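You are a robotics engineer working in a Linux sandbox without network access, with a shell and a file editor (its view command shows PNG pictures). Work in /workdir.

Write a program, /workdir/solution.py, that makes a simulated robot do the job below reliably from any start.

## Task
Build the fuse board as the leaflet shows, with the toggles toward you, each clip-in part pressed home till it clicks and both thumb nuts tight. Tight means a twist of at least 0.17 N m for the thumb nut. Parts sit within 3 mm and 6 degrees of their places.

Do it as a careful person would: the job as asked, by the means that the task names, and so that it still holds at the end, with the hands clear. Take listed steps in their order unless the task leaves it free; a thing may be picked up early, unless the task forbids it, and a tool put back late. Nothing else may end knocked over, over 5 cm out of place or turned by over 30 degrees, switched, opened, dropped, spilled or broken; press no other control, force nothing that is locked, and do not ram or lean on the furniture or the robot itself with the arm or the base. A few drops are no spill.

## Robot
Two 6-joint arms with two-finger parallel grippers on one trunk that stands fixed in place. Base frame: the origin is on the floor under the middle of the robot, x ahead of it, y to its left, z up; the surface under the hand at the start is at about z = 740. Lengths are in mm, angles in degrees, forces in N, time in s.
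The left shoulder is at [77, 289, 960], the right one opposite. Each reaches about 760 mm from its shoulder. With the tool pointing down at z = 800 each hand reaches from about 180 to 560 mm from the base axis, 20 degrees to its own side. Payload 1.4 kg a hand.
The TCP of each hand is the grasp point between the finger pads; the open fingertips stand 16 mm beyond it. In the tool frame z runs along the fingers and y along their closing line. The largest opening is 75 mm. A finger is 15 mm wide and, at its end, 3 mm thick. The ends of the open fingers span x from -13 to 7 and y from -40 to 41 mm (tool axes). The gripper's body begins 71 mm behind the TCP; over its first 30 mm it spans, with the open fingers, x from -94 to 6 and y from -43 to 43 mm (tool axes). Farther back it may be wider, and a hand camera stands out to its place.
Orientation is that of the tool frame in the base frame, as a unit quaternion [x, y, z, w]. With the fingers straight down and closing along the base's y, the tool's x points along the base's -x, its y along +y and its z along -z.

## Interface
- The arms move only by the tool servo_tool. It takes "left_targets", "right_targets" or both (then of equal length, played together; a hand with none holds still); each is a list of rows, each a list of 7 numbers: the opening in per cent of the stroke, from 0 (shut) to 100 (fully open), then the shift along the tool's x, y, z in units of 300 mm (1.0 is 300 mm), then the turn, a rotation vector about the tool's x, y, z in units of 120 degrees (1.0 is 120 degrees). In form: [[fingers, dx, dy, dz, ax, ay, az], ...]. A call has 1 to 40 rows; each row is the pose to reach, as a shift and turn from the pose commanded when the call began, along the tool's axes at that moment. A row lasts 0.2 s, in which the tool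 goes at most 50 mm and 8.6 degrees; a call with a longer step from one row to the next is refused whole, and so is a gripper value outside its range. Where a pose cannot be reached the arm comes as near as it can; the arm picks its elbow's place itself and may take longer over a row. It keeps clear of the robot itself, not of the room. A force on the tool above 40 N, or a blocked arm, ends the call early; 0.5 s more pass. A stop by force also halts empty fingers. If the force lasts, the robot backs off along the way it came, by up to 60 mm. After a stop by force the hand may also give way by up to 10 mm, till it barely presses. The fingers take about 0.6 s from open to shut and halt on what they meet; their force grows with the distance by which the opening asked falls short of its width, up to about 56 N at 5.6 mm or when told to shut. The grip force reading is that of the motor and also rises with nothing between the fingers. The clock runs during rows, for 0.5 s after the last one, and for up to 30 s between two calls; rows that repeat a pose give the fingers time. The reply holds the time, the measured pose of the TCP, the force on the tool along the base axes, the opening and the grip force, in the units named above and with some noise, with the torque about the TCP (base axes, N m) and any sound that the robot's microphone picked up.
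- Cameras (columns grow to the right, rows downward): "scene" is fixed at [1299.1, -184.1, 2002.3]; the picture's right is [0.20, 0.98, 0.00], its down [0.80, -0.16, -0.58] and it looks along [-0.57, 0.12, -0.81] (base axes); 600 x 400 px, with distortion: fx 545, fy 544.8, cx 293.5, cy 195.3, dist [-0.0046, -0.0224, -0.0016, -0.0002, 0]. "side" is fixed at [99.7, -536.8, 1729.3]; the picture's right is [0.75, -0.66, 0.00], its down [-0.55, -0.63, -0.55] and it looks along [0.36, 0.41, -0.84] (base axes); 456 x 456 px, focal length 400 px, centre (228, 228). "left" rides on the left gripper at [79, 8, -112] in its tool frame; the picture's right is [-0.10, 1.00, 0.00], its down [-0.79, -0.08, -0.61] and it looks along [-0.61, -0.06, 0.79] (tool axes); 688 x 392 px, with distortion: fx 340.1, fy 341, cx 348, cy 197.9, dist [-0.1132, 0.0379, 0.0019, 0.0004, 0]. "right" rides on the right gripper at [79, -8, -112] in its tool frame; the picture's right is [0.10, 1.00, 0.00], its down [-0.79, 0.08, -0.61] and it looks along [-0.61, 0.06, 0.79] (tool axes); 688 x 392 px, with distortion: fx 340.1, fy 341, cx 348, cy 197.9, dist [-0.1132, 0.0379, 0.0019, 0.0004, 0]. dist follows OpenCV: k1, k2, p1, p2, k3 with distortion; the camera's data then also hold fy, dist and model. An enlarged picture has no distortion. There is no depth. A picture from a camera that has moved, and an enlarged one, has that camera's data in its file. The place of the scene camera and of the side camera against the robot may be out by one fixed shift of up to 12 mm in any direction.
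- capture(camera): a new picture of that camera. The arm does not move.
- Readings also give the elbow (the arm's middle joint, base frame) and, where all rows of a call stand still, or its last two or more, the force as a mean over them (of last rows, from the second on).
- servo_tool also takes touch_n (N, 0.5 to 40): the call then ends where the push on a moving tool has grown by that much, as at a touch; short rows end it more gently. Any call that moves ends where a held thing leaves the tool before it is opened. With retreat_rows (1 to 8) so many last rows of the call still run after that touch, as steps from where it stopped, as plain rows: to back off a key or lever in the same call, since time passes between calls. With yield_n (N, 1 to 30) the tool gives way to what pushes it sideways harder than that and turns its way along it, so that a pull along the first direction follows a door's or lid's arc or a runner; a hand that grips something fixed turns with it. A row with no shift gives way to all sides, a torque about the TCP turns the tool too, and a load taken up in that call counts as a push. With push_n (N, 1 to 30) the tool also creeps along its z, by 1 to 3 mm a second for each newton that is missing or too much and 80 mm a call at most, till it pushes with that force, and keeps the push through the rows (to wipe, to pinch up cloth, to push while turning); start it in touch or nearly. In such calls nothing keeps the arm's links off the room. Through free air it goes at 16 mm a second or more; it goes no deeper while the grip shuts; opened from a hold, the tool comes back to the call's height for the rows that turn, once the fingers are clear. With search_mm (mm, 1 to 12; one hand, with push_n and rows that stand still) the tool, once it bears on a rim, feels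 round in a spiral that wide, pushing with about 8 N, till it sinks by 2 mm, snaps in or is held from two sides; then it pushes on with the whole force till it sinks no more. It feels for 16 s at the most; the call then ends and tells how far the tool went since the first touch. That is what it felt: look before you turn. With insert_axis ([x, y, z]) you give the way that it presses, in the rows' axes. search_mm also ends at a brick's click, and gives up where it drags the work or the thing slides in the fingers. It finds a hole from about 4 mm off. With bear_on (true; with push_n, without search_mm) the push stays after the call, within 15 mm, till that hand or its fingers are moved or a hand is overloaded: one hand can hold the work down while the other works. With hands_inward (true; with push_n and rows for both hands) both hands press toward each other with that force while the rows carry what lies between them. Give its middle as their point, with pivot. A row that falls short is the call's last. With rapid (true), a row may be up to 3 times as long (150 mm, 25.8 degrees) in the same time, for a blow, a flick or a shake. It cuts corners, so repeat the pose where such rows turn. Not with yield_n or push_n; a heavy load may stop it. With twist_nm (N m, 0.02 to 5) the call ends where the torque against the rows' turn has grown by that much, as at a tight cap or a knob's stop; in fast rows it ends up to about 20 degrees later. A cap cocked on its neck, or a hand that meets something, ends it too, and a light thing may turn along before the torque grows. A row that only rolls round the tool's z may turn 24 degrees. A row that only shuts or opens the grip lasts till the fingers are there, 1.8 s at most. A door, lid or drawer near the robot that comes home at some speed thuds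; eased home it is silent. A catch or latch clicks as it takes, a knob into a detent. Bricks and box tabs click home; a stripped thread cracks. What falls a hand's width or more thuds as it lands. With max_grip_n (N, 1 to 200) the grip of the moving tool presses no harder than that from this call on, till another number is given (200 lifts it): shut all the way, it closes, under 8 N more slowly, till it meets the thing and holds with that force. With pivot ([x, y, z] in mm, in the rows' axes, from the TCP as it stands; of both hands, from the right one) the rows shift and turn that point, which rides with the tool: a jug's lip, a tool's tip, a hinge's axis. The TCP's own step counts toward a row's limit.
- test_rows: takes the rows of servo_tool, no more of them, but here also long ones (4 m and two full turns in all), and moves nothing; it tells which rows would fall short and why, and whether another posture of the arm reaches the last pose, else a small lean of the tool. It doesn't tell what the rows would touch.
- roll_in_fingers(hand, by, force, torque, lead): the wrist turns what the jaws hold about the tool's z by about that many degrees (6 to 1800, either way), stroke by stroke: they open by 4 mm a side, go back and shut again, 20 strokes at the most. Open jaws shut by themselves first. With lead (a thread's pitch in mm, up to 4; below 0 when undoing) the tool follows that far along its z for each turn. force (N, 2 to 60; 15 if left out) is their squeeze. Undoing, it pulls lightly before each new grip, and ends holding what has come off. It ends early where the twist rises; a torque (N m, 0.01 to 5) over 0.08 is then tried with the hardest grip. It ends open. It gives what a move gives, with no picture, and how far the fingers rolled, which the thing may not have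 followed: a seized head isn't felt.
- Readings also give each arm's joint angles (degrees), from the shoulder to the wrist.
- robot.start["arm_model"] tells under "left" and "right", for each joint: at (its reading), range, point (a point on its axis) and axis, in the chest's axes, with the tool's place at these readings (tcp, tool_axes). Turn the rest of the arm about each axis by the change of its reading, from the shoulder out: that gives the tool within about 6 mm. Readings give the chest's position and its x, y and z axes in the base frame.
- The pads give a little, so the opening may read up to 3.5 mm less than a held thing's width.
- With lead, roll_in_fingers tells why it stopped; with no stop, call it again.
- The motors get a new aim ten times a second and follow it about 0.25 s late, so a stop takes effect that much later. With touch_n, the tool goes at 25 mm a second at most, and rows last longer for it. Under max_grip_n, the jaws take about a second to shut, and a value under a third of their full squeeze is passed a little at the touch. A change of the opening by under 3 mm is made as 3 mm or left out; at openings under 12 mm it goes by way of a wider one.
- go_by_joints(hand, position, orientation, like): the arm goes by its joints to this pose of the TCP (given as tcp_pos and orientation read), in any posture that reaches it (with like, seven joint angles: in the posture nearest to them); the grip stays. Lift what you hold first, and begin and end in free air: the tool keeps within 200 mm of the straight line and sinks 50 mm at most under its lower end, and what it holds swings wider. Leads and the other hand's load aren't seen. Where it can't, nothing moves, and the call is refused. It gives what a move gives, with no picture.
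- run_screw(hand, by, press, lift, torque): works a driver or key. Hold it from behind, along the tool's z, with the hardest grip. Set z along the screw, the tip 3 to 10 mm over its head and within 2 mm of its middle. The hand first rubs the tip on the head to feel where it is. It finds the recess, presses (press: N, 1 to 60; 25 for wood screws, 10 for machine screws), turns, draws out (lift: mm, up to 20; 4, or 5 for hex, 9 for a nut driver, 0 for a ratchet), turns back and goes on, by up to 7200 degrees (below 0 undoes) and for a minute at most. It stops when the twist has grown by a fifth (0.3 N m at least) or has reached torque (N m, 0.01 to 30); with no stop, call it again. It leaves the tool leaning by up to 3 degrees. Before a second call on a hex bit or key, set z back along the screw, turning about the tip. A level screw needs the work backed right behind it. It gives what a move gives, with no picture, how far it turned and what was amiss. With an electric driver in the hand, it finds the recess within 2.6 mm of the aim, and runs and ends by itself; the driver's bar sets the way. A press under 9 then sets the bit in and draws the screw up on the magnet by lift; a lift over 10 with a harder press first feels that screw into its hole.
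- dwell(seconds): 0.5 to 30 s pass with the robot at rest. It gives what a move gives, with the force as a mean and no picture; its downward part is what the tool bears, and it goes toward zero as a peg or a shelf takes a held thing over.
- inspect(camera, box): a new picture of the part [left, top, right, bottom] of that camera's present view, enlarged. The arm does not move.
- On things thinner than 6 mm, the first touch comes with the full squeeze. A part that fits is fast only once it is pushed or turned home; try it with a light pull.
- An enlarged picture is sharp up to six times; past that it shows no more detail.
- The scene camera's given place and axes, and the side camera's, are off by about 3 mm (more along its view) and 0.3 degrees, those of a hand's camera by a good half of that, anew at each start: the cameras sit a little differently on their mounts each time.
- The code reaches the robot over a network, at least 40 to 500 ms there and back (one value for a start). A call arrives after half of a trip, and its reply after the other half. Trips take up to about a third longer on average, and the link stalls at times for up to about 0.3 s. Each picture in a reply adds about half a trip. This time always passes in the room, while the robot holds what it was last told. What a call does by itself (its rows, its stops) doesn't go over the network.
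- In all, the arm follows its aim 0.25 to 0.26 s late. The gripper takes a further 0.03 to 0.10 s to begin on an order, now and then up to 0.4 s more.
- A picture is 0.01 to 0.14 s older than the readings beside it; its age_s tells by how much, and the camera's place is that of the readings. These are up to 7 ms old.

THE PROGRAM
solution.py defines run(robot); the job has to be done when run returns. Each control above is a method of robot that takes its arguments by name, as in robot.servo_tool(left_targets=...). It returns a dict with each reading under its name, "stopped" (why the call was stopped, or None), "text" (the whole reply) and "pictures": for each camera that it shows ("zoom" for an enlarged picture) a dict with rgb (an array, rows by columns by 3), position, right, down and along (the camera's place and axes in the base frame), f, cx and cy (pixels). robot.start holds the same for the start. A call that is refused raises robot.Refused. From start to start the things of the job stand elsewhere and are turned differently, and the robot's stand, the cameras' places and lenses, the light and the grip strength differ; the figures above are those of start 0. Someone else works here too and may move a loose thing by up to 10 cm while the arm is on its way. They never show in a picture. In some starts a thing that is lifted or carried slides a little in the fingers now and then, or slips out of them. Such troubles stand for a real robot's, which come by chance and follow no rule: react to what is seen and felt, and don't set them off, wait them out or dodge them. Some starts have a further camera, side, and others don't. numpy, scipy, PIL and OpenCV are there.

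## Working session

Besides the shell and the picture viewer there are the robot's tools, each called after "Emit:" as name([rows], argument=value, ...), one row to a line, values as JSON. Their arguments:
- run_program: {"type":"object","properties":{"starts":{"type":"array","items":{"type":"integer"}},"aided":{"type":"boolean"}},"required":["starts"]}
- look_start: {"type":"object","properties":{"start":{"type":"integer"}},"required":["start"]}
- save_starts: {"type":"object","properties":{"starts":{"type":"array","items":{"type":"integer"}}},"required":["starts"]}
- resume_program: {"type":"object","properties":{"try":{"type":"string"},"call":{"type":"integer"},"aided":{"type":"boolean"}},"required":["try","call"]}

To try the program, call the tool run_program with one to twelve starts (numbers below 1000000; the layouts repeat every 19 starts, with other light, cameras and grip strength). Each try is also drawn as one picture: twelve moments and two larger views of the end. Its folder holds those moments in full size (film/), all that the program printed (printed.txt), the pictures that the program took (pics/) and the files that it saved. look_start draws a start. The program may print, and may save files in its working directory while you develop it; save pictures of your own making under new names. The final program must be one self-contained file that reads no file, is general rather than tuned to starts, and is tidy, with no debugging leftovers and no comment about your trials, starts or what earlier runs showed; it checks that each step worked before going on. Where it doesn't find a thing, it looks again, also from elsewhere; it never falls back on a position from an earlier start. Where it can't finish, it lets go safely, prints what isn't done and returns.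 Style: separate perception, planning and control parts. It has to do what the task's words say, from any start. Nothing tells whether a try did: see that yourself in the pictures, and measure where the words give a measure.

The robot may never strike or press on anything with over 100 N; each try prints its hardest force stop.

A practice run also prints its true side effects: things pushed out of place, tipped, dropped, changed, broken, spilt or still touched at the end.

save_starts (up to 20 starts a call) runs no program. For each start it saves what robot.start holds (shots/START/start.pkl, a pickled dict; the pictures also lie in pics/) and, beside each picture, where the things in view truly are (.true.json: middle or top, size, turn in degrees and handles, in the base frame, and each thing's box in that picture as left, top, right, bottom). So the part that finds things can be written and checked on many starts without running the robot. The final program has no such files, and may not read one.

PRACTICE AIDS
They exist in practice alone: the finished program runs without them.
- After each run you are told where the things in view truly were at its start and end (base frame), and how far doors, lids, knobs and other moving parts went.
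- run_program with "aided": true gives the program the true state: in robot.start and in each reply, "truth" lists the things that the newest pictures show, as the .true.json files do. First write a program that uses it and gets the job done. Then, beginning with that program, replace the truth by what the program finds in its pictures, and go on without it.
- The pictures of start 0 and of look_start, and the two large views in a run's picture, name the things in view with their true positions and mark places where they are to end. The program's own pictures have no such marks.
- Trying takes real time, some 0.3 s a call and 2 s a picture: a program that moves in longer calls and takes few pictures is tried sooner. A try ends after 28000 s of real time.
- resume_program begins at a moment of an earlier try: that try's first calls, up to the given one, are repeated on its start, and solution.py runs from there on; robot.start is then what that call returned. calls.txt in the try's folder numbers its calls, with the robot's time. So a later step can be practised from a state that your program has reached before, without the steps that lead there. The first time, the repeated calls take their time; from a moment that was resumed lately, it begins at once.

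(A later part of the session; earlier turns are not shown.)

```bash
cd /workdir; ls; ls dev src; wc -l src/*
```

```text
__pycache__
dev
pics
runs
shots
solution.py
src
start0
dev:
a.png
ana10.py
ana11.py
ana12.py
ana13.py
ana14.py
ana15.py
ana17.py
ana18.py
ana6.pkl
ana6.py
ana6b.py
ana6c.py
ana8.py
ana9.py
b.png
base.py
blob.py
board.pkl
build.sh
c.png
col.py
conv.py
data
det.py
exp1.py
exp10.py
exp11.py
exp12.py
exp13.py
exp14.py
exp2.py
exp3.py
exp4.py
exp5.py
exp6.py
exp7.py
exp8.py
exp9.py
fitboard.py
fitfix.py
fitnut.py
fitparts.py
flex.py
flex2.py
flex3.py
fric.py
fric2.py
hand.py
hooks.py
kin.py
lab.py
log.sh
m.py
map.py
mont.py
off.py
par.sh
params.py
plan.py
rect.py
reg.py
resume.py
scenes0.png
scenes1.png
scenes2.png
scenes3.png
show.py
sub.py
tail.py
tools.py
trueboard.pkl
trueboard.py

src:
10_geometry.py
20_models.py
30_vision.py
40_calibration.py
50_survey.py
60_planning.py
70_control.py
75_eyes.py
80_job.py
90_hands.py
95_run.py
   208 src/10_geometry.py
   303 src/20_models.py
   231 src/30_vision.py
    92 src/40_calibration.py
   242 src/50_survey.py
   454 src/60_planning.py
   235 src/70_control.py
    45 src/75_eyes.py
   204 src/80_job.py
   252 src/90_hands.py
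   137 src/95_run.py
  2403 total
```

```bash
cd /workdir; cat src/95_run.py; cat dev/hooks.py dev/exp12.py dev/tail.py dev/build.sh
```

```text
# ======================================================================================
# The job: what to do next, and what to do when something goes wrong
# ======================================================================================

class Planner:
    """Chooses the next move for the scene as it is."""

    def __init__(self, scene):
        self.scene = scene

    def takings(self, part, obstacles):
        arms = self.scene.arms
        options = ([Options.held(arm) for arm in arms if arm.held is part]
                   or [Options.at(arm, part.kind, grips_of(part.kind), part.frame, obstacles) for arm in arms])
        return [option for option in options if len(option.frames)]

    def drag(self, part, obstacles):
        moves = [plan_drag(part.kind, part.frame, arm, obstacles) for arm in self.scene.arms]
        return min(filter(None, moves), key=lambda move: move.cost, default=None)

    def aside(self, part, keep_free=()):
        obstacles = self.scene.obstacles(part)
        return plan_aside(part.kind, self.takings(part, obstacles), self.scene.area, obstacles, keep_free)

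    def unblock(self, part, way):
        """A move that clears away one of the fewest neighbours that keep some way from being used on a part."""
        scene = self.scene
        blockers = sorted((other for other in scene.loose() if other is not part), key=lambda other: -norm(other.middle - part.middle))
        if not way(part, scene.obstacles(part, *blockers)):
            return None, None
        blockers = [other for other in blockers if norm(other.middle - part.middle) < 300 + part.kind.shape.radius]
        for other in list(blockers):
            if way(part, scene.obstacles(part, *(rest for rest in blockers if rest is not other))):
                blockers.remove(other)
        return next(((move, other) for other in blockers if (move := self.aside(other, [way_to(part)]))), (None, None))

    def free(self, part):
        """A move toward having a part in the open, and the part that it is for."""
        steps = (lambda: (self.aside(part), part), lambda: self.unblock(part, self.takings),
                 lambda: (self.drag(part, self.scene.obstacles(part)), part), lambda: self.unblock(part, self.drag))
        return next((plan for step in steps if (plan := step())[0]), (None, None))

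    def toward_seat(self, kind, seat):
        """A move toward filling a seat, and the part that it is for."""
        scene, plans = self.scene, []
        parts = [arm.held for arm in scene.arms if arm.held] or scene.loose(kind)
        for part in (part for part in parts if part.kind is kind):
            obstacles = scene.obstacles(part)
            plans.append((plan_move(kind, self.takings(part, obstacles), scene.arms, scene.board @ seat, scene.area, obstacles), part))
        return (min((plan for plan in plans if plan[0]), key=lambda plan: plan[0].cost, default=None)
                or next((plan for part in parts if (plan := self.free(part))[0]), (None, None)))

    def shut_in(self, part):
        """Whether a part lies behind the board, where no hand will get at it once the parts before it are in."""
        x, y, _ = apply(inverse(self.scene.board), part.middle)
        last = max(index for index, (kind, _) in enumerate(ASSEMBLY) if kind is part.kind)
        built = [(kind.hull, self.scene.board @ seat) for kind, seat in ASSEMBLY[:last]]
        return abs(x) < 200 and y > 100 and not self.takings(part, self.scene.obstacles(*self.scene.loose()) + built)


class Job:
    def __init__(self, scene):
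        self.scene, self.planner, self.hands = scene, Planner(scene), Handler(scene)

    def carry_out(self, move, part):
        if move is None:
            raise Trouble('no way to move it was found')
        if move.action == 'drag':
            return self.hands.drag(part, move)
        if not move.arm.held:
            self.hands.take(part, move)
        if move.action == 'set down':
            return self.hands.set_down(move.arm, move.goal)
        if move.action == 'hand over':
            return self.hands.hand_over(move.arm, move.goal, move.second_grip)
        fit = {HOOD: self.hands.lay_on, NUT: self.hands.screw_on}.get(part.kind, self.hands.clip_in)
        return fit(move.arm, inverse(self.scene.board) @ move.goal)

    def recover(self, trouble):
        for arm in self.scene.arms:
            if not arm.aim_known:
                arm.anchor()
            if not arm.held:
                self.hands.withdraw(arm)
        if isinstance(trouble, Lost):
            self.scene.search(trouble.part)

    def pursue(self, done, plan, patience):
        """Plan and move till a goal is reached, getting over so many troubles at most."""
        trouble = None
        for _ in range(3 * patience):
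            try:
                if trouble:
                    self.recover(trouble)
                trouble = None
                if done():
                    return
                self.carry_out(*plan())
            except Trouble as new:
                trouble, patience = new, patience - 1
                if patience < 0:
                    break
        raise trouble or Trouble('it took too many moves')

    def fetch_early(self):
        """Bring out the parts that the rail's row would shut in."""
        for part in self.scene.loose():
            try:
                self.pursue(lambda: not any(arm.held for arm in self.scene.arms) and not self.planner.shut_in(part),
                            lambda: self.planner.free(next((arm.held for arm in self.scene.arms if arm.held), part)), 4)
            except Trouble as trouble:
                self.recover(trouble)

    def filled(self, seat):
        return any(part.seated and norm((part.frame - self.scene.board @ seat)[:3, 3]) < 1 for part in self.scene.parts)

    def install(self, kind, seat):
        def plan():
            if not self.scene.loose(kind):
                self.scene.take_stock()
            return self.planner.toward_seat(kind, seat)

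        self.pursue(lambda: self.filled(seat), plan, 8)


def run(robot):
    scene = Scene(robot)
    job = Job(scene)
    scene.calibrate()
    scene.take_stock()
    job.fetch_early()
    for kind, seat in ASSEMBLY:
        job.install(kind, seat)
    for arm in scene.arms:
        scene.park(arm)


# ---------------- development hooks ----------------
import pickle,time,sys,traceback,re
np.set_printoptions(precision=1,suppress=True,linewidth=220)
_DBG=open('dbg.txt','w',buffering=1)
def dbg(*a): print(*a,file=_DBG)
LOG=[];STATE={'n':0,'calls':0,'truth':{}}
def dump(view):
    return dict(png=cv2.imencode('.png',view.raw)[1],f=view.f,centre=view.centre,valid=cv2.imencode('.png',view.valid)[1],frame=view.frame,balance=view.balance.copy(),size=view.size,margin=view.margin,
                blockers=[([(s.paint,s.corners) for s in sh.solids],fr) for sh,fr in view.blockers],name=view.camera)
def overlay(view,things,tag,others=()):
    im=np.clip(view.raw[...,::-1]*view.balance[::-1]*115,0,255).astype('u1')
    for (shape,frame),col in zip(things,[(0,0,255),(0,255,0),(255,0,255)]*9):
        try: o=Outline(view,shape,frame,others)
        except Exception: continue
        for p in o.pixels: cv2.circle(im,tuple(np.round(p*16).astype(int)),10,col,-1,cv2.LINE_AA,4)
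    STATE['n']+=1;cv2.putText(im,tag,(4,im.shape[0]-6),0,.5,(0,255,255),1);cv2.imwrite('v%03d.jpg'%STATE['n'],im);return 'v%03d'%STATE['n']
def wrap(cls,name,after=None,before=None):
    old=getattr(cls,name) if not isinstance(cls,dict) else cls[name]
    def new(*a,**k):
        pre=before(*a,**k) if before else None
        r=old(*a,**k)
        if after: after(r,pre,*a,**k)
        return r
    if isinstance(cls,dict): cls[name]=new
    else: setattr(cls,name,new)
def save(): pickle.dump(LOG,open('log.pkl','wb'))
class Counting:
    def __init__(s,robot): s.robot=robot;s.start=robot.start;s.Refused=robot.Refused
    def __getattr__(s,n):
        f=getattr(s.robot,n)
        def g(**k):
            STATE['calls']+=1;r=f(**k)
            extra=[l for l in r.get('text','').split('\n') if not re.match(r'(time_s|stops so far|left_|right_|chest|left joints allow|right joints allow)',l) and l.strip()]
            if n not in('capture','inspect') and extra: dbg('      said[%d]'%STATE['calls'],' | '.join(extra)[:300])
            if r.get('truth'): STATE['last']=[t for t in r['truth'] if isinstance(t,dict)]
            return r
        return g
KN={k.name:k for k,_ in ASSEMBLY}
def checkpoint(scene):
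    st=dict(cal=(scene.calibration.first_board,scene.calibration.values,scene.calibration.sightings),leaflet=scene.leaflet,corr=scene.cameras.corrections,bal=scene.cameras.balances,
            wide={n:dump(v) for n,v in scene.cameras.wide.items()},parts=[(p.kind.name,{k:v for k,v in vars(p).items() if k!='kind'}) for p in scene.parts],
            arms=[({k:v for k,v in vars(a).items() if k not in('robot','calibration','friction','held','reply')},vars(a.friction),a.held and scene.parts.index(a.held)) for a in scene.arms])
    pickle.dump(st,open('ck%d.pkl'%STATE['calls'],'wb'));dbg('CHECKPOINT',STATE['calls'],'t',max(a.reply['time_s'] for a in scene.arms))
def undump(d):
    v=View.__new__(View);v.raw=cv2.imdecode(d['png'],1);v.valid=cv2.imdecode(d['valid'],0);v.slopes={}
    for k in ('f','centre','frame','balance','size','margin'): setattr(v,k,d[k])
    v.camera=v.name=d['name'];v.blockers=[(Shape([Solid(p,*np.split(c,2)) for p,c in sh]),fr) for sh,fr in d['blockers']];return v
def restore(robot,blob,calls):
    import base64,zlib
    st=pickle.loads(zlib.decompress(base64.b85decode(blob)));scene=Scene.__new__(Scene);C=scene.calibration=Calibration(st['cal'][0]);C.values,C.sightings=st['cal'][1:];C.refit()
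    scene.leaflet=st['leaflet'];scene.parts=[Part(KN[n],**d) for n,d in st['parts']];scene.arms=[]
    for d,fr,h in st['arms']:
        a=Arm.__new__(Arm);a.push=np.zeros(6);vars(a).update(d);a.robot=robot;a.calibration=C;a.friction=Friction();a.clicks=0;'widening' in fr and vars(a.friction).update(fr);a.held=None if h is None else scene.parts[h];a.reply={'time_s':0};scene.arms.append(a)
    c=scene.cameras=Cameras.__new__(Cameras);c.robot=robot;c.arms={a.name:a for a in scene.arms};c.wide={n:undump(d) for n,d in st['wide'].items()};c.fixed=[n for n in c.wide if n not in c.arms];c.corrections=st['corr'];c.balances=st['bal']
    STATE['calls']=calls;return scene
def r2(a): return np.round(a,2).tolist()
VERB=1
def _fol(r,pre,self,path,speed=FAST,*a,**k):
    if VERB>1: dbg('      follow',self.name[0],speed,'miss',r2(self.joints-path[-1]),self.tool[:3,3]-self.model.tool(path[-1])[:3,3])
wrap(Arm,'follow',_fol)
wrap(Arm,'settle',lambda r,pre,self,tool,*a,**k: dbg('    settle',(STATE['calls']-pre)//2,untwist(inverse(tool)@self.tool)),lambda *a,**k:STATE['calls'])
wrap(Arm,'grip',lambda r,pre,self,*a,**k: dbg('    grip',self.name,a,self.width,self.reply[self.name+'_gripper_force']))
wrap(Handler,'reach',lambda r,pre,arm,hover,goal,*a: dbg('    reach',untwist(inverse(goal)@arm.tool),'q',arm.joints.round()));Handler.reach=staticmethod(Handler.reach)
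def _m(r,pre,self,view,part,frame,spread,pivot=None):
    P=pivot if pivot is not None else shift(part.middle)
    v=overlay(view,[(part.kind.shape,r.frame)],part.kind.name,self.scenery(part))
    if VERB: dbg('      match',view.camera,'%.2f n%d'%(r.score,r.points),untwist(inverse(P)@r.frame@inverse(frame)@P),v)
wrap(Scene,'match',_m)
def true_middle(part):
    c=[t for t in STATE.get('last',[]) if part.kind.name.split()[-1] in t['name'] and part.kind.name.split()[0] in t['name']]
    if c:
        t=min(c,key=lambda t:norm(t['centre']-part.middle));return 'TRUE-est %s tilt %s yaw %s'%(t['centre']-part.middle,t.get('tilt'),t.get('yaw'))
wrap(Scene,'refit_held',lambda r,pre,self,arm,views: dbg('    refit',untwist(inverse(arm.hold)@pre),true_middle(arm.held)),lambda self,arm,views:arm.hold)
wrap(Scene,'register',lambda r,pre,self,arm: dbg('    register',untwist(inverse(arm.tool)@arm.model.base@inverse(pre)@arm.tool),overlay(r,[(BOARD,self.board)],'board',self.scenery()[1:])),lambda self,arm:arm.model.base)
wrap(Scene,'overview',lambda r,pre,self: STATE.__setitem__('views',r))
def _ts(r,pre,self,*a,**k):
    pickle.dump([('survey',dump(v)) for v in STATE['views']]+[('board',self.board,self.calibration.values)],open('survey%d.pkl'%STATE['calls'],'wb'))
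    dbg('stock',[(p.kind.name[:2]+p.kind.name.split()[-1][:2],*p.middle[:2].round().astype(int).tolist()) for p in self.parts if not p.seated])
wrap(Scene,'take_stock',_ts)
FR=open('fric.txt','w',buffering=1)
def _fl(self,path,speed=FAST,opening=None,free=True,push=None,**k): return self.aims_along(path,speed)[1]*free
wrap(Arm,'follow',lambda r,pre,self,path,speed=FAST,*a,**k: pre.any() and print(self.side,speed,[k for k,_ in ASSEMBLY].index(self.held.kind) if self.held else -1,*r2(self.joints),*pre,*r2(self.aim-self.motors),*r2(self.joints-path[-1]),*r2(self.burden(self.joints)/(self.held.kind.weight if self.held else 1)),file=FR),_fl)
def _pl(self,m,p):
    pre=STATE.get('cpu',0);STATE['cpu']=time.process_time()
    if m: dbg('MOVE',p.kind.name,m.arm.name,m.action,'%.1f'%m.cost,'at',p.middle[:2].round(),'grip',m.grip.tools[:3,3],m.grip.tools[:3,2],m.grip.tools[:3,0],m.grip.widths,'goal',m.goal[:3,3],'%.0fs'%(time.process_time()-pre))
wrap(Job,'carry_out',None,_pl)
wrap(Scene,'search',lambda r,pre,self,part: dbg('    search',part.kind.name,pre.round(),'->',part.middle.round(),part.frame[2,:3].round(1),true_middle(part)),lambda self,part:part.middle)
wrap(Job,'recover',lambda r,pre,self,t: checkpoint(self.scene),lambda self,t: dbg('TROUBLE',t,[(f.name,f.lineno) for f in traceback.extract_tb(t.__traceback__)][1:] if VERB>1 else [f.name for f in traceback.extract_tb(t.__traceback__) if f.name!='new'][1:]))
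wrap(Job,'install',None,lambda self,kind,seat:(checkpoint(self.scene),dbg('STEP',[i for i,(k,s) in enumerate(ASSEMBLY) if s is seat][0],kind.name)))
def off(arm):
    A=STATE['seat'];return untwist(inverse(pose(A[0],A[1][:3,3]))@arm.tool@inverse(arm.hold)@inverse(A[1])@pose(A[0],A[1][:3,3]))
def _en(self,arm,seat): STATE['seat']=(self.scene.board[:3,:3],self.scene.board@seat);checkpoint(self.scene)
wrap(Handler,'enter',lambda r,pre,self,arm,seat: STATE.pop('seat') and None,_en)
wrap(Arm,'move',lambda r,pre,self,*a,**k: 'seat' in STATE and self.held and dbg('    at',off(self),self.reply[self.name+'_ft_force'],self.joints.round() if not 'push' in k else ''))
wrap(Handler,'look_at_held',lambda r,pre,self,arm,*a: 'seat' in STATE and dbg('    measured',off(arm)))
wrap(Arm,'anchor',None,lambda self: dbg('    anchor',self.reply.get(self.name+'_ft_force'),'clicks',self.clicks))
def _sn(self,arm,stroke): STATE['seat']=(self.scene.board[:3,:3],stroke[0]);checkpoint(self.scene);dbg('    stroke',len(stroke)*5)
wrap(Handler,'start_nut',lambda r,pre,self,arm,stroke: STATE.pop('seat') and None,_sn)
wrap(Handler,'tighten',lambda r,pre,self,arm,tools: dbg('    tighten',r))
wrap(Handler,'take_again',None,lambda arm,tools: dbg('    again',arm.torque,arm.width,arm.reply[arm.name+'_ft_force'],(arm.tool@inverse(arm.hold))[2,3].round(1)));Handler.take_again=staticmethod(Handler.take_again)
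def _so(r,pre,self,arm,seat):
    v=self.cameras.take(arm.name);fit=fit_pose([v],NUT.shape,self.scene.board@seat,(.5,.5,3,.1,.1,.1),self.scene.scenery(pre));dbg('    nut seen',(inverse(self.scene.board@seat)@fit.frame)[:3,3],fit.score,overlay(v,[(NUT.shape,fit.frame)],'n'))
wrap(Handler,'screw_on',_so,lambda self,arm,seat:arm.held)
def run(robot):
    robot=Counting(robot)
    if 'BLOB' in globals(): scene=restore(robot,BLOB,CALLS)
    else: scene=Scene(robot);scene.calibrate();scene.take_stock();checkpoint(scene)
    job=Job(scene)
    if -1 in STEPS: job.fetch_early()
    for i,(kind,seat) in enumerate(ASSEMBLY):
        if i in STEPS: job.install(kind,seat)
    checkpoint(scene)
    for arm in scene.arms: scene.park(arm)
_run=run
def run(robot):
    try: _run(robot)
    except Exception: dbg(traceback.format_exc()[-900:])
#!/bin/bash
# build.sh [extra files]: solution.py = src/*.py + extras
cd /workdir; cat src/*.py "$@" > solution.py; python3 -m py_compile solution.py && wc -l solution.py
```

```bash
cd /workdir; cat src/60_planning.py
```

```text
# ======================================================================================
# Planning: room, routes and viewpoints
# ======================================================================================

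FINGER_GAP = 6          # between each open finger and the part
ROUTE_ROOM = 22


def gaps(points, obstacles, limit):
    """How far points are from some placed shapes, up to a limit."""
    flat = points.reshape(-1, 3)
    result = np.full(len(flat), float(limit))
    low, high = flat.min(0, initial=1e4), flat.max(0, initial=-1e4)
    for shape, frame in obstacles:
        corners = apply(frame, shape.corners)
        start, end = corners.min(0) - limit, corners.max(0) + limit
        if np.all(start < high) and np.all(end > low):
            near = np.nonzero(flat[:, 2] < end[2])[0]
            for axis in (1, 0):
                near = near[(flat[near, axis] > start[axis]) & (flat[near, axis] < end[axis])]
            result[near] = np.minimum(result[near], shape.gaps(apply(inverse(frame), flat[near]), limit))
    return result.reshape(points.shape[:-1])


def clearances(arm, postures, openings, obstacles, limit, load=None):
    """The room round an arm in each of some postures, with each of its openings and any points that it carries."""
    result = np.zeros(len(postures))
    openings = np.broadcast_to(openings, (len(postures), np.shape(openings)[-1]))
    for start in range(0, len(postures), 100):
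        chunk = slice(start, start + 100)
        frames = arm.model.frames(postures[chunk])
        points = [hand_points(frames[:, 6], column) for column in openings[chunk].T]
        room = [HAND_ROOM] * len(points) + [np.full(len(skin), 8) for _, skin in LINK_POINTS]
        points += [apply(frames[:, index], skin) for index, skin in LINK_POINTS]
        if load is not None:
            points, room = points + [apply(frames[:, 6], load)], room + [np.zeros(len(load))]
        points = np.concatenate(points, 1)
        result[chunk] = (np.minimum(gaps(points, obstacles, limit + 8), 3 * (points[..., 2] - TABLE - 1.2)) - np.concatenate(room)).min(1)
    return np.minimum(result, limit)


def posture_costs(arm, postures):
    """Postures near a joint's limit cost more, those beyond it without end."""
    margins = arm.model.margins(postures)
    return np.where(margins.min(-1) > 2.5, np.sum(np.clip(1 - margins / [14, 14, 14, 14, 14, 14], 0, 1) ** 2, -1) * 2
                    + np.clip(1 - (postures[..., 2] - 25) / 45, 0, 1) ** 2 * 4, np.inf)


def plan_route(arm, start, goal, opening, obstacles, load=None):
    """Postures that lead from one posture to another with room to spare."""
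    def room_along(path):
        dense = np.vstack([np.linspace(a, b, int(np.abs(b - a).max() / 3) + 2) for a, b in zip(path, path[1:])])
        away = [np.abs(dense - end).max(1) for end in (start, goal)]
        needed = np.minimum(ROUTE_ROOM, np.minimum(*(room - 3 + .7 * far for room, far in zip(ends, away))))
        return np.min(clearances(arm, dense, [opening], obstacles, ROUTE_ROOM, load) - needed)

    def raised(posture, height):
        return arm.model.solve(shift(height * Z) @ arm.model.tool(posture))

    ends = clearances(arm, np.array([start, goal]), [opening], obstacles, ROUTE_ROOM, load)
    paths = [[]] + [[raised(start, height), raised(goal, height)] for height in (30, 70, 120)]
    paths += [[start + lift, goal + lift] for lift in np.outer((8, 16, 28), [0, -1, .3, .3, 0, 0])]
    random = np.random.default_rng(0)
    for spread in np.linspace(8, 35, 60):
        detour = random.normal(size=6) * spread - [0, spread, 0, 0, 0, 0]
        paths.append([start + share * (goal - start) + detour for share in random.uniform((0, .6), (.4, 1))])
    best, most = None, -12
    for path in paths:
        if all(arm.model.margins(via).min() > 1 for via in path):
            room = room_along([start, *path, goal])
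            if room > most:
                best, most = path, room
            if room >= 0:
                break
    if best is None:
        raise Trouble(f'the {arm.name} arm finds no free way')
    return [*best, goal]


def plan_approach(arm, tool, opening, obstacles, ways=None, load=None):
    """A pose in the clear from which a straight move leads to a tool pose: along the tool, from above, or between."""
    ways = unit(np.linspace(-tool[:3, 2], Z, 4)) if ways is None else ways
    lengths = np.arange(8, 121, 8)
    starts = pose(tool[:3, :3], tool[:3, 3] + lengths[:, None, None] * ways).reshape(-1, 4, 4)
    postures = arm.model.solve(starts)
    costs, room = posture_costs(arm, postures), np.zeros(len(starts))
    room[np.isfinite(costs)] = clearances(arm, postures[np.isfinite(costs)], [opening], obstacles, 16, load)
    costs, room = costs.reshape(len(lengths), -1), room.reshape(len(lengths), -1)
    tightest = np.minimum.accumulate(np.minimum(room, 6)) if load is None else 6
    costs = np.maximum.accumulate(costs) + 3 * (1 - tightest / 6) ** 2 + 6 * (1 - room / 16) + np.abs(lengths - 40)[:, None] / 50
    if not np.isfinite(costs).any():
        raise Trouble(f'the {arm.name} hand has no straight way in')
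    return starts[np.argmin(costs + np.arange(len(ways)) * .1)]


def plan_viewpoint(arm, target, distance, obstacles, avoid=(), load=None):
    """A posture from which the hand's camera has a free sight of a point, from a side not yet used."""
    toward = heading(target[:2] - (60, 300 * arm.side))
    yaws, leans, stretches = (grid.ravel() for grid in np.meshgrid(np.arange(-100, 101, 20), np.arange(-24, 49, 12), (1, 1.2, 1.5, 1.9, 2.4)))
    turns = pointing_down(toward + yaws, leans)
    eye, sight = CAMERA_MOUNTS[arm.side][:3, 3], rot_y(-22) @ Z
    tools = pose(turns, target - (turns @ (eye + np.outer(distance * stretches, sight))[..., None])[..., 0])
    postures = arm.model.solve(tools)
    costs = posture_costs(arm, postures) + 3 * (stretches - 1) + (leans / 30) ** 2 + norm(postures - arm.joints) / 80
    eyes = tools[:, :3, 3] + turns @ eye
    for used in avoid:
        costs += 6 * np.clip(1 - angle_between(eyes - target, used - target) / 45, 0, 1)
    best = np.isfinite(costs)
    room = clearances(arm, postures[best], [arm.opening], obstacles, 30, load)
    lines = target + np.linspace(.1, 1, 30)[:, None, None] * (eyes[best] - target)
    hidden = gaps(lines, obstacles, 5).min(0) < 4
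    costs = costs[best] + 4 * hidden + np.where(room > 18, (30 - room) / 12, np.inf)
    if not np.isfinite(costs).any():
        raise Trouble(f'the {arm.name} camera has no viewpoint')
    return postures[best][costs.argmin()]


# ======================================================================================
# Planning: grips, and how a part gets to its seat
# ======================================================================================

PAD = np.array([(x, 0, z) for z in range(-3, 16, 2) for x in range(5, -24, -2) if x > -6.5 - (16 - z) * .84])


@dataclass
class Grips:
    """Tool poses in a part's frame, the widths that they hold and what speaks against each."""
    tools: np.ndarray
    widths: np.ndarray
    costs: np.ndarray

    def __getitem__(self, index):
        return Grips(self.tools[index], self.widths[index], self.costs[index])

    def for_pressing(self):
        """The same grips, dearer the more a push down on the part would turn it in the fingers."""
        levers = np.sum(apply(self.tools, [(-1, 0, 10)])[:, 0] * np.cross(self.tools[:, :3, 1], Z), 1)
        return Grips(self.tools, self.widths, self.costs + (levers / 7) ** 2)


@functools.cache
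def grips_of(kind):
    turns = (rot_y(np.arange(0, 360, 7.5))[:, None] @ rot_z([0, 180])).reshape(-1, 3, 3)
    fingers = np.vstack([solid.skin(12) for solid in finger_solids(1, 0)])
    found = []
    for faces in kind.faces:
        half = np.array(faces.half)
        spots = [np.linspace(-extent, extent, min(9, int(extent / 2) * 2 + 1)) * (extent > 3) for extent in half + [0, 1]]
        spots[1] = np.r_[spots[1], [-half[1] - 2.2, half[1] + 2.2] if half[1] < 7.5 else []]
        tools = pose(turns[:, None], [(u, 0, v) for u in spots[0] for v in spots[1]]).reshape(-1, 4, 4) @ shift(1, 0, -9)
        pads = apply(tools, PAD)[..., ::2]
        touching = np.prod(np.clip((half - np.abs(pads)) / 3, 0, 1), -1)
        areas = 4 * touching.sum(1) * max(1, 8 / half[0])
        axes = pose(np.c_[faces.along, faces.across, np.cross(faces.along, faces.across)], faces.centre)
        middles = np.einsum('nk,nkc->nc', touching, pads) / (touching.sum(1)[:, None] + 1e-9)
        levers = np.abs(middles - apply(inverse(axes), kind.shape.middle)[::2]) / np.maximum(half, 12)
        keep = areas > (13 if half[1] < 7.5 and kind.weight < 1 else 24)
        tools, costs = axes @ tools[keep], 60 / areas[keep] + levers[keep] ** 2 @ [1, .2]
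        points = np.vstack([(fingers + [0, faces.width / 2 + 3, 0]) * [1, s, 1] for s in (1, -1)] + [HAND_POINTS[HAND_SIDES == 0]])
        room = np.concatenate([kind.hull.gaps(apply(chunk, points).reshape(-1, 3), 4).reshape(len(chunk), -1).min(1)
                               for chunk in np.array_split(tools, 8)])
        found.append((tools[room > 2], np.full(np.sum(room > 2), faces.width), costs[room > 2]))
    return Grips(*map(np.concatenate, zip(*found)))


def reaching_costs(arm, tools):
    """The postures for some grips from above with level fingers, and what each costs before obstacles are counted."""
    level = (np.abs(tools[..., 2, 1]) < .08) & (tools[..., 2, 2] < -.25)
    postures = np.full(level.shape + (6,), np.nan)
    postures[level] = arm.model.solve(tools[level])
    lowest = (tools[..., 2, :3] @ hand_shape(STROKE).corners[-8:].T).min(-1) + tools[..., 2, 3]
    costs = posture_costs(arm, postures) + 1.5 * (1 + tools[..., 2, 2]) + (postures[..., 4] / 90 - 1) ** 2
    return postures, np.where(level & (lowest > TABLE + 8) & np.isfinite(costs), costs, np.inf)


def holding_costs(arm, grips, frames, obstacles):
    """What each grip costs an arm with the part at each of some poses. A grip already made may be a tighter fit."""
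    postures, costs = reaching_costs(arm, frames[:, None] @ grips.tools)
    able = np.isfinite(costs + grips.costs)
    widths = np.broadcast_to(grips.widths, able.shape)[able]
    room = clearances(arm, postures[able], np.add.outer(widths, [-3, 2 * FINGER_GAP]), obstacles, 6)
    costs[able] += np.where(room > (-1 if arm.held else 1), 3 * (1 - room / 6) ** 2, np.inf)
    return costs + grips.costs


@dataclass
class Move:
    """Take a part with one arm and grip, then seat it, set it down or hand it to the other arm's grip; or drag it."""
    cost: float
    action: str
    arm: object
    grip: Grips
    start: np.ndarray
    goal: np.ndarray
    second_grip: Grips = None


class Options:
    """The grips with which one arm can hold a part at a pose, each with the best of the part's equal turns."""

    def __init__(self, arm, grips, frames, costs):
        self.arm, self.index = arm, np.nonzero(np.isfinite(costs.min(0)))[0]
        self.grips = Grips(grips.tools, grips.widths, costs.min(0))[self.index]
        self.frames = frames[costs.argmin(0)][self.index]

    @classmethod
    def at(cls, arm, kind, grips, frame, obstacles):
        return cls(arm, grips, frame @ kind.twins, holding_costs(arm, grips, frame @ kind.twins, obstacles))

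    @classmethod
    def held(cls, arm):
        return cls(arm, Grips(arm.hold[None], np.array([arm.width + 1]), np.zeros(1)), arm.held.frame[None], np.zeros((1, 1)))


def pressing_costs(arm, grips, frames):
    """A push costs more the farther the soft joints give under it."""
    postures = np.nan_to_num(arm.model.solve(frames[:, None] @ grips.tools))
    slopes = levers(arm.side, arm_frames(arm.side, postures), frames[:, None, :3, 3])
    return (norm(np.sum(slopes * slopes[..., 2:] / JOINT_STIFFNESS[:, None], -2)) / 5) ** 2


def seating_costs(arm, kind, grips, seat, obstacles):
    costs = holding_costs(arm, grips.for_pressing(), seat @ kind.twins, obstacles)
    if kind is NUT:
        return costs + 20 / np.maximum(np.sum(costs < costs.min(0) + 2, 0), 1)
    return costs + pressing_costs(arm, grips, seat @ kind.twins) * (kind is not HOOD)


def plan_direct(kind, taking, seat, obstacles):
    grips = taking.grips
    costs = seating_costs(taking.arm, kind, grips, seat, obstacles)
    if np.isfinite(costs).any():
        twin, best = np.unravel_index(costs.argmin(), costs.shape)
        return Move(costs[twin, best], 'seat', taking.arm, grips[best], taking.frames[best], seat @ kind.twins[twin])


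def plan_station(kind, taking, seating, stations, obstacles):
    """Set the part down where a grip that can seat it is to be had."""
    legs, bound = (taking, seating), np.zeros(len(stations))
    for leg in legs:
        some = leg.grips[np.argsort(leg.grips.costs)[::len(leg.grips.costs) // 150 + 1]]
        bound += (reaching_costs(leg.arm, stations[:, None] @ some.tools)[1] + some.costs).min(1, initial=np.inf)
    moves = []
    for station in stations[np.argsort(bound)[:min(24, np.isfinite(bound).sum())]]:
        down, up = (holding_costs(leg.arm, leg.grips, station[None], obstacles)[0] for leg in legs)
        best = down.argmin()
        if np.isfinite(down[best] + up.min()):
            moves.append(Move(down[best] + up.min() + 1, 'set down', taking.arm, taking.grips[best], taking.frames[best], station))
        if len(moves) == 4:
            break
    return min(moves, key=lambda move: move.cost, default=None)


HANDOVER_POSES = pose(Rotation.random(1200, random_state=0).as_matrix()[:, None],
                      [(340, 0, 940), (410, 0, 940), (380, 80, 960), (380, -80, 960)]).reshape(-1, 4, 4)


def hands_room(first, second):
    """The room between two hands on one part while either opens and draws back."""
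    room = np.inf
    for still, moving in ((first, second), (second, first)):
        points = np.vstack([hand_points(inverse(still.tools) @ moving.tools @ shift(0, 0, -back), moving.widths + gap)
                            for back, gap in ((0, 0), (0, 2 * FINGER_GAP), (25, 2 * FINGER_GAP))])
        room = min(room, np.min(hand_shape(round(still.widths)).gaps(points, 20) - np.tile(HAND_ROOM, 3)))
    return room


def plan_handover(kind, taking, seating, obstacles):
    """Pass the part through the air to a grip of the other arm that can seat it."""
    def marks(grips):
        return apply(grips.tools, [(0, 0, 12), (-12, 0, -5), (-30, 0, -30), (-50, 0, -90), (84, 0, -118)]).swapaxes(0, 1)

    apart = np.array([norm(a[:, None] - b) for a, b in zip(marks(taking.grips), marks(seating.grips))])
    crowding = np.clip(1 - apart / np.array([28, 45, 90, 180, 110])[:, None, None], 0, 1)
    totals = taking.grips.costs[:, None] + seating.grips.costs + 12 * np.sum(crowding ** 2, 0)
    totals += np.random.default_rng(0).uniform(0, .6, totals.shape)
    moves = []
    for pair in np.argsort(totals, axis=None)[:400]:
        given, taken = np.unravel_index(pair, totals.shape)
        holds = ((taking.arm, taking.grips[given]), (seating.arm, seating.grips[taken]))
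        room = hands_room(holds[0][1], holds[1][1])
        if room < 7:
            continue
        frames = HANDOVER_POSES @ shift(-kind.shape.middle)
        postures = [arm.model.solve(frames @ grip.tools) for arm, grip in holds]
        costs = sum(posture_costs(arm, joints) + norm((joints - arm.home) / [90, 90, 90, 150, 90, 150]) ** 2 / 2
                    for (arm, _), joints in zip(holds, postures))
        for best in np.argsort(costs)[:min(5, np.isfinite(costs).sum())]:
            links = [arm.model.body(joints[best], STROKE)[:-1] for (arm, _), joints in zip(holds, postures)]
            if all(clearances(arm, joints[best][None], [STROKE], obstacles + other, 25)[0] >= 25
                   for (arm, _), joints, other in zip(holds, postures, links[::-1])):
                cost = holds[0][1].costs + holds[1][1].costs + costs[best] + 25 / room
                moves.append(Move(cost, 'hand over', taking.arm, holds[0][1], taking.frames[given], frames[best], holds[1][1]))
                break
        if len(moves) == 30:
            break
    return min(moves, key=lambda move: move.cost, default=None)


def free_stations(kind, area, obstacles):
    """Poses in which a part can lie by itself in an area of the table."""
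    (near, _), (right, left) = area + np.array([1, -1]) * (kind.shape.radius * .8 + 10)
    spots = np.array([(x, y, TABLE) for x in np.arange(max(near, 240), 620, 35) for y in np.arange(right, left, 35)])
    spots = spots[norm(np.abs(spots[:, :2]) - (60, 300)) < 560]
    room = gaps(spots + 5 * Z, obstacles, 120)
    chosen = []
    for spot in spots[np.argsort(-room)][:np.sum(room > kind.shape.radius * .6 + 12)]:
        if all(norm(spot - other) > 65 for other in chosen):
            chosen.append(spot)
    yaws = range(0, 360, 15) if len(kind.twins) < 3 else range(0, 360, 30)
    stations = np.array([pose(rot_z(yaw), spot) @ rest for spot in chosen[:16] for yaw in yaws for rest in kind.rests]).reshape(-1, 4, 4)
    return stations[gaps(apply(stations, kind.skin), obstacles, 20).min(1, initial=20) > 15]


def plan_move(kind, takings, arms, seat, area, obstacles):
    """The cheapest next move toward a seat, or none."""
    takings = [taking for taking in takings if len(taking.frames)]
    moves = [plan_direct(kind, taking, seat, obstacles) for taking in takings]
    if takings and not any(move and move.cost < 6 for move in moves):
        seatings = [Options(arm, grips_of(kind), seat @ kind.twins, seating_costs(arm, kind, grips_of(kind), seat, obstacles)) for arm in arms]
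        stations = free_stations(kind, area, obstacles)
        for taking, seating in itertools.product(takings, (seating for seating in seatings if len(seating.frames))):
            moves.append(plan_station(kind, taking, seating, stations, obstacles))
            if taking.arm is not seating.arm and kind.shape.radius > 35:
                moves.append(plan_handover(kind, taking, seating, obstacles))
    return min(filter(None, moves), key=lambda move: move.cost, default=None)


def plan_aside(kind, takings, area, obstacles, keep_free=()):
    """Set a part down where there is room, lying as it does if that can be done."""
    stations, moves = free_stations(kind, area, [*obstacles, *keep_free]), []
    for taking in (taking for taking in takings if len(taking.frames)):
        alike = (stations[:, 2, :3] @ taking.frames[0, 2, :3]) > .9
        moves.append(plan_station(kind, taking, taking, stations[alike], obstacles) or plan_station(kind, taking, taking, stations, obstacles))
    return min(filter(None, moves), key=lambda move: move.cost, default=None)


def top_spots(kind, frame):
    """Points amid the level faces on top of a part, where a finger can drag it without tipping it."""
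    corners, margin = apply(frame, kind.hull.corners), 4 + kind.shape.radius / 25
    places = np.random.default_rng(0).uniform(corners.min(0), corners.max(0), (500, 3))
    eye = corners.mean(0) + 1e5 * Z
    rays = unit(places + cube_round(0, margin)[:, None] - eye)
    distances = kind.shape.trace(apply(inverse(frame), eye), rays.reshape(-1, 3) @ frame[:3, :3])[0].reshape(6, -1)
    points = eye + np.minimum(distances, 2e5)[..., None] * rays
    narrowest = min(cv2.minAreaRect(corners[:, :2].astype(np.float32))[1])
    level = (np.ptp(points[..., 2], axis=0) < .6) & (np.abs(points[2, :, 2] - TABLE - narrowest / 2) < narrowest / 2)
    return points[2, level][:80]


def plan_drag(kind, frame, arm, obstacles):
    """Slide a part nearer to an arm's shoulder under the tips of its shut fingers."""
    middle, spots = apply(frame, kind.shape.middle), top_spots(kind, frame)
    outward = (middle - (60, 300 * arm.side, 0)) * (1, 1, 0)
    turns = (pointing_down(heading(outward), np.arange(0, 66, 5))[:, None] @ rot_z([-90, -60, 0, 60, 90])).reshape(-1, 3, 3)
    tips = np.array([(x, y, FINGERTIP) for x in (-6.5, 6) for y in (-3, 3)]) @ np.swapaxes(turns, 1, 2)
    lowest = np.exp(tips[..., 2:].min(1, keepdims=True) - tips[..., 2:])
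    tools = pose(turns[:, None], spots - (np.sum(lowest * tips, 1) / lowest.sum(1))[:, None])
    costs = posture_costs(arm, arm.model.solve(tools)) + 2 * (1 + tools[..., 2, 2]) + 3 * (norm(spots - middle) / kind.shape.radius) ** 2
    order = np.argsort(costs, axis=None)[:np.isfinite(costs).sum()]
    order = order[::len(order) // 400 + 1]
    tools, costs = tools.reshape(-1, 4, 4)[order], costs.ravel()[order]

    def fitting(tools, slide):
        postures = arm.model.solve(shift(slide + 4 * Z) @ tools)
        able = np.isfinite(posture_costs(arm, postures))
        able[able] = clearances(arm, postures[able], [0], obstacles + [(kind.hull, shift(slide) @ frame)], 4) > 2
        return able

    able = fitting(tools, 0 * Z)
    tools, costs = tools[able][:60], costs[able][:60]
    slides = (np.arange(30, 151, 30)[:, None, None] * (rot_z(np.arange(-90, 91, 15)) @ -unit(outward))).reshape(-1, 3)
    gains = norm(outward) - np.maximum(norm(outward + slides), 520) - .05 * norm(slides)
    skin = apply(frame, kind.skin)
    needed = min(gaps(skin, obstacles, 14).min() - 1, 12)
    for index in np.argsort(-gains)[:np.sum(gains > 12) * (len(tools) > 0)]:
        steps = np.linspace(0, slides[index], 7)[1:]
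        if gaps(skin + steps[:, None], obstacles, 14).min() > needed:
            able = np.all([fitting(tools, step) for step in steps[1::2]], 0)
            if able.any():
                grip = Grips(inverse(frame) @ tools[able][0], 0, costs[able][0])
                return Move(grip.costs + norm(outward + slides[index]) / 20, 'drag', arm, grip, frame, shift(slides[index]) @ frame)
    return None


def way_to(part):
    """The strip of table between a part and the nearer shoulder, as an obstacle."""
    inward = (60, 300 * np.sign(part.middle[1])) - part.middle[:2]
    half = part.kind.shape.radius + 30
    return Shape([box(WOOD, (-half, half + 150), max(half, 110), (0, 100))]), pose(rot_z(heading(inward)), (*part.middle[:2], TABLE))


# ======================================================================================
# Planning: the way into a seat. The arms are less exact than the seats are wide, so a part
# goes in tilted and a little short, is pushed against its guides, and only then is levelled.
# A way is a list of poses relative to the seat, each with a force, in the board's axes.
# ======================================================================================

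def way_in(corner, tilt, short, height=0, run=14):
    """The way on which one corner leads; the part meets its guides at some height over the seat."""
    tilted = shift(height * Z) @ shift(corner) @ pose(rotation(tilt)) @ shift(-np.array(corner))
    short = np.r_[short, 0]
    push = -4 * unit(short)
    way = [(shift(short + run * Z) @ tilted, 0 * Z), (shift(short) @ tilted, -Z), (tilted, push - 3 * Z), (shift(height * Z), .6 * push - 3 * Z)]
    return way + [(np.eye(4), -4 * Z)] * (height > 0)


def way_onto_rail(side, tilt, first):
    """One foot leads; the part comes down beside its neighbour and keeps against it."""
    (above, _), (landed, down), (tilted, push), (level, _) = way_in((0, 17.8 * side, 2.4), (-side * tilt, 0, 0), (0, 3 * side), run=17)
    if first:
        return [(shift(2 * X) @ above, 0 * Z), (shift(2 * X) @ landed, down), (shift(X) @ tilted, push), (level, -3 * (X + Z))]
    return [(shift(5 * X) @ above, 0 * Z), (above, -1.5 * X), (landed, down - 2 * X), (tilted, push - 2 * X), (level, -3 * (X + Z))]


def ways_in(kind, seat, share):
    """The ways to choose from, with a share of the full tilt."""
    corners = list(itertools.product((-1, 1), (-1, 1)))
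    if kind in (BLUE_BAR, GREEN_BAR):
        return [way_in((40 * x, 7 * y, 0), share * np.array([-10 * y, 2 * x, 0]), (-2.5 * x, -2.5 * y)) for x, y in corners]
    if kind is GROMMET:
        return [way_in(10 * way, share * 14 * np.cross(Z, way), -4 * way[:2]) for way in rot_z(np.arange(0, 360, 45)) @ X]
    if kind is HOOD:
        return [way_in((90.5 * x, -23 * x, 47.5), share * np.array([3.5 * x, x, 0]), (2.5 * x, -2.5 * x), 15.5, 20) for x in (-1, 1)]
    if kind is COVER:
        return [way_in((90.5 * x, 23.5 * y, 0), share * np.array([-5 * y, 1.3 * x, 0]), (2.5 * x, 2.5 * y), 12, 22) for x, y in corners]
    return [way_onto_rail(side, 6 * share, seat[0, 3] == RAIL_ROW[0][1]) for side in (-1, 1)]


def plan_entry(arm, ways, place, tool, obstacles):
    """The way that suits an arm best; the tool's final pose is given relative to the seat's place."""
    costs = []
    for way in ways:
        postures = arm.model.solve(np.array([place @ step @ tool for step, _ in way]))
        cost = posture_costs(arm, postures).max()
        costs.append(cost + np.sum((1 - clearances(arm, postures, [arm.width], obstacles, 6) / 6) ** 2) if np.isfinite(cost) else cost)
    return ways[np.argmin(costs)] if np.isfinite(costs).any() else None


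def plan_stroke(arm, frame, obstacles):
    """The held nut's poses, five degrees apart, along the longest clockwise turn that the arm can give it."""
    frames = frame @ pose(rot_z(-np.arange(0, 720, 5)))
    postures = arm.model.solve(frames @ arm.hold)
    costs = posture_costs(arm, postures)
    able = costs < min(costs.min() + 2, 9)
    able[able] = clearances(arm, postures[able], [arm.width, arm.width + 2 * FINGER_GAP], obstacles, 3) > 0
    smooth = np.abs(np.diff(postures, axis=0, prepend=postures[:1])).max(1) < 20
    runs = [list(run) for good, run in itertools.groupby(range(len(frames)), lambda index: able[index] and smooth[index]) if good]
    longest = max(runs, key=len, default=[])
    if len(longest) < 9:
        raise Trouble('the thumb nut cannot be turned with this grip')
    return frames[longest[:42]]
```

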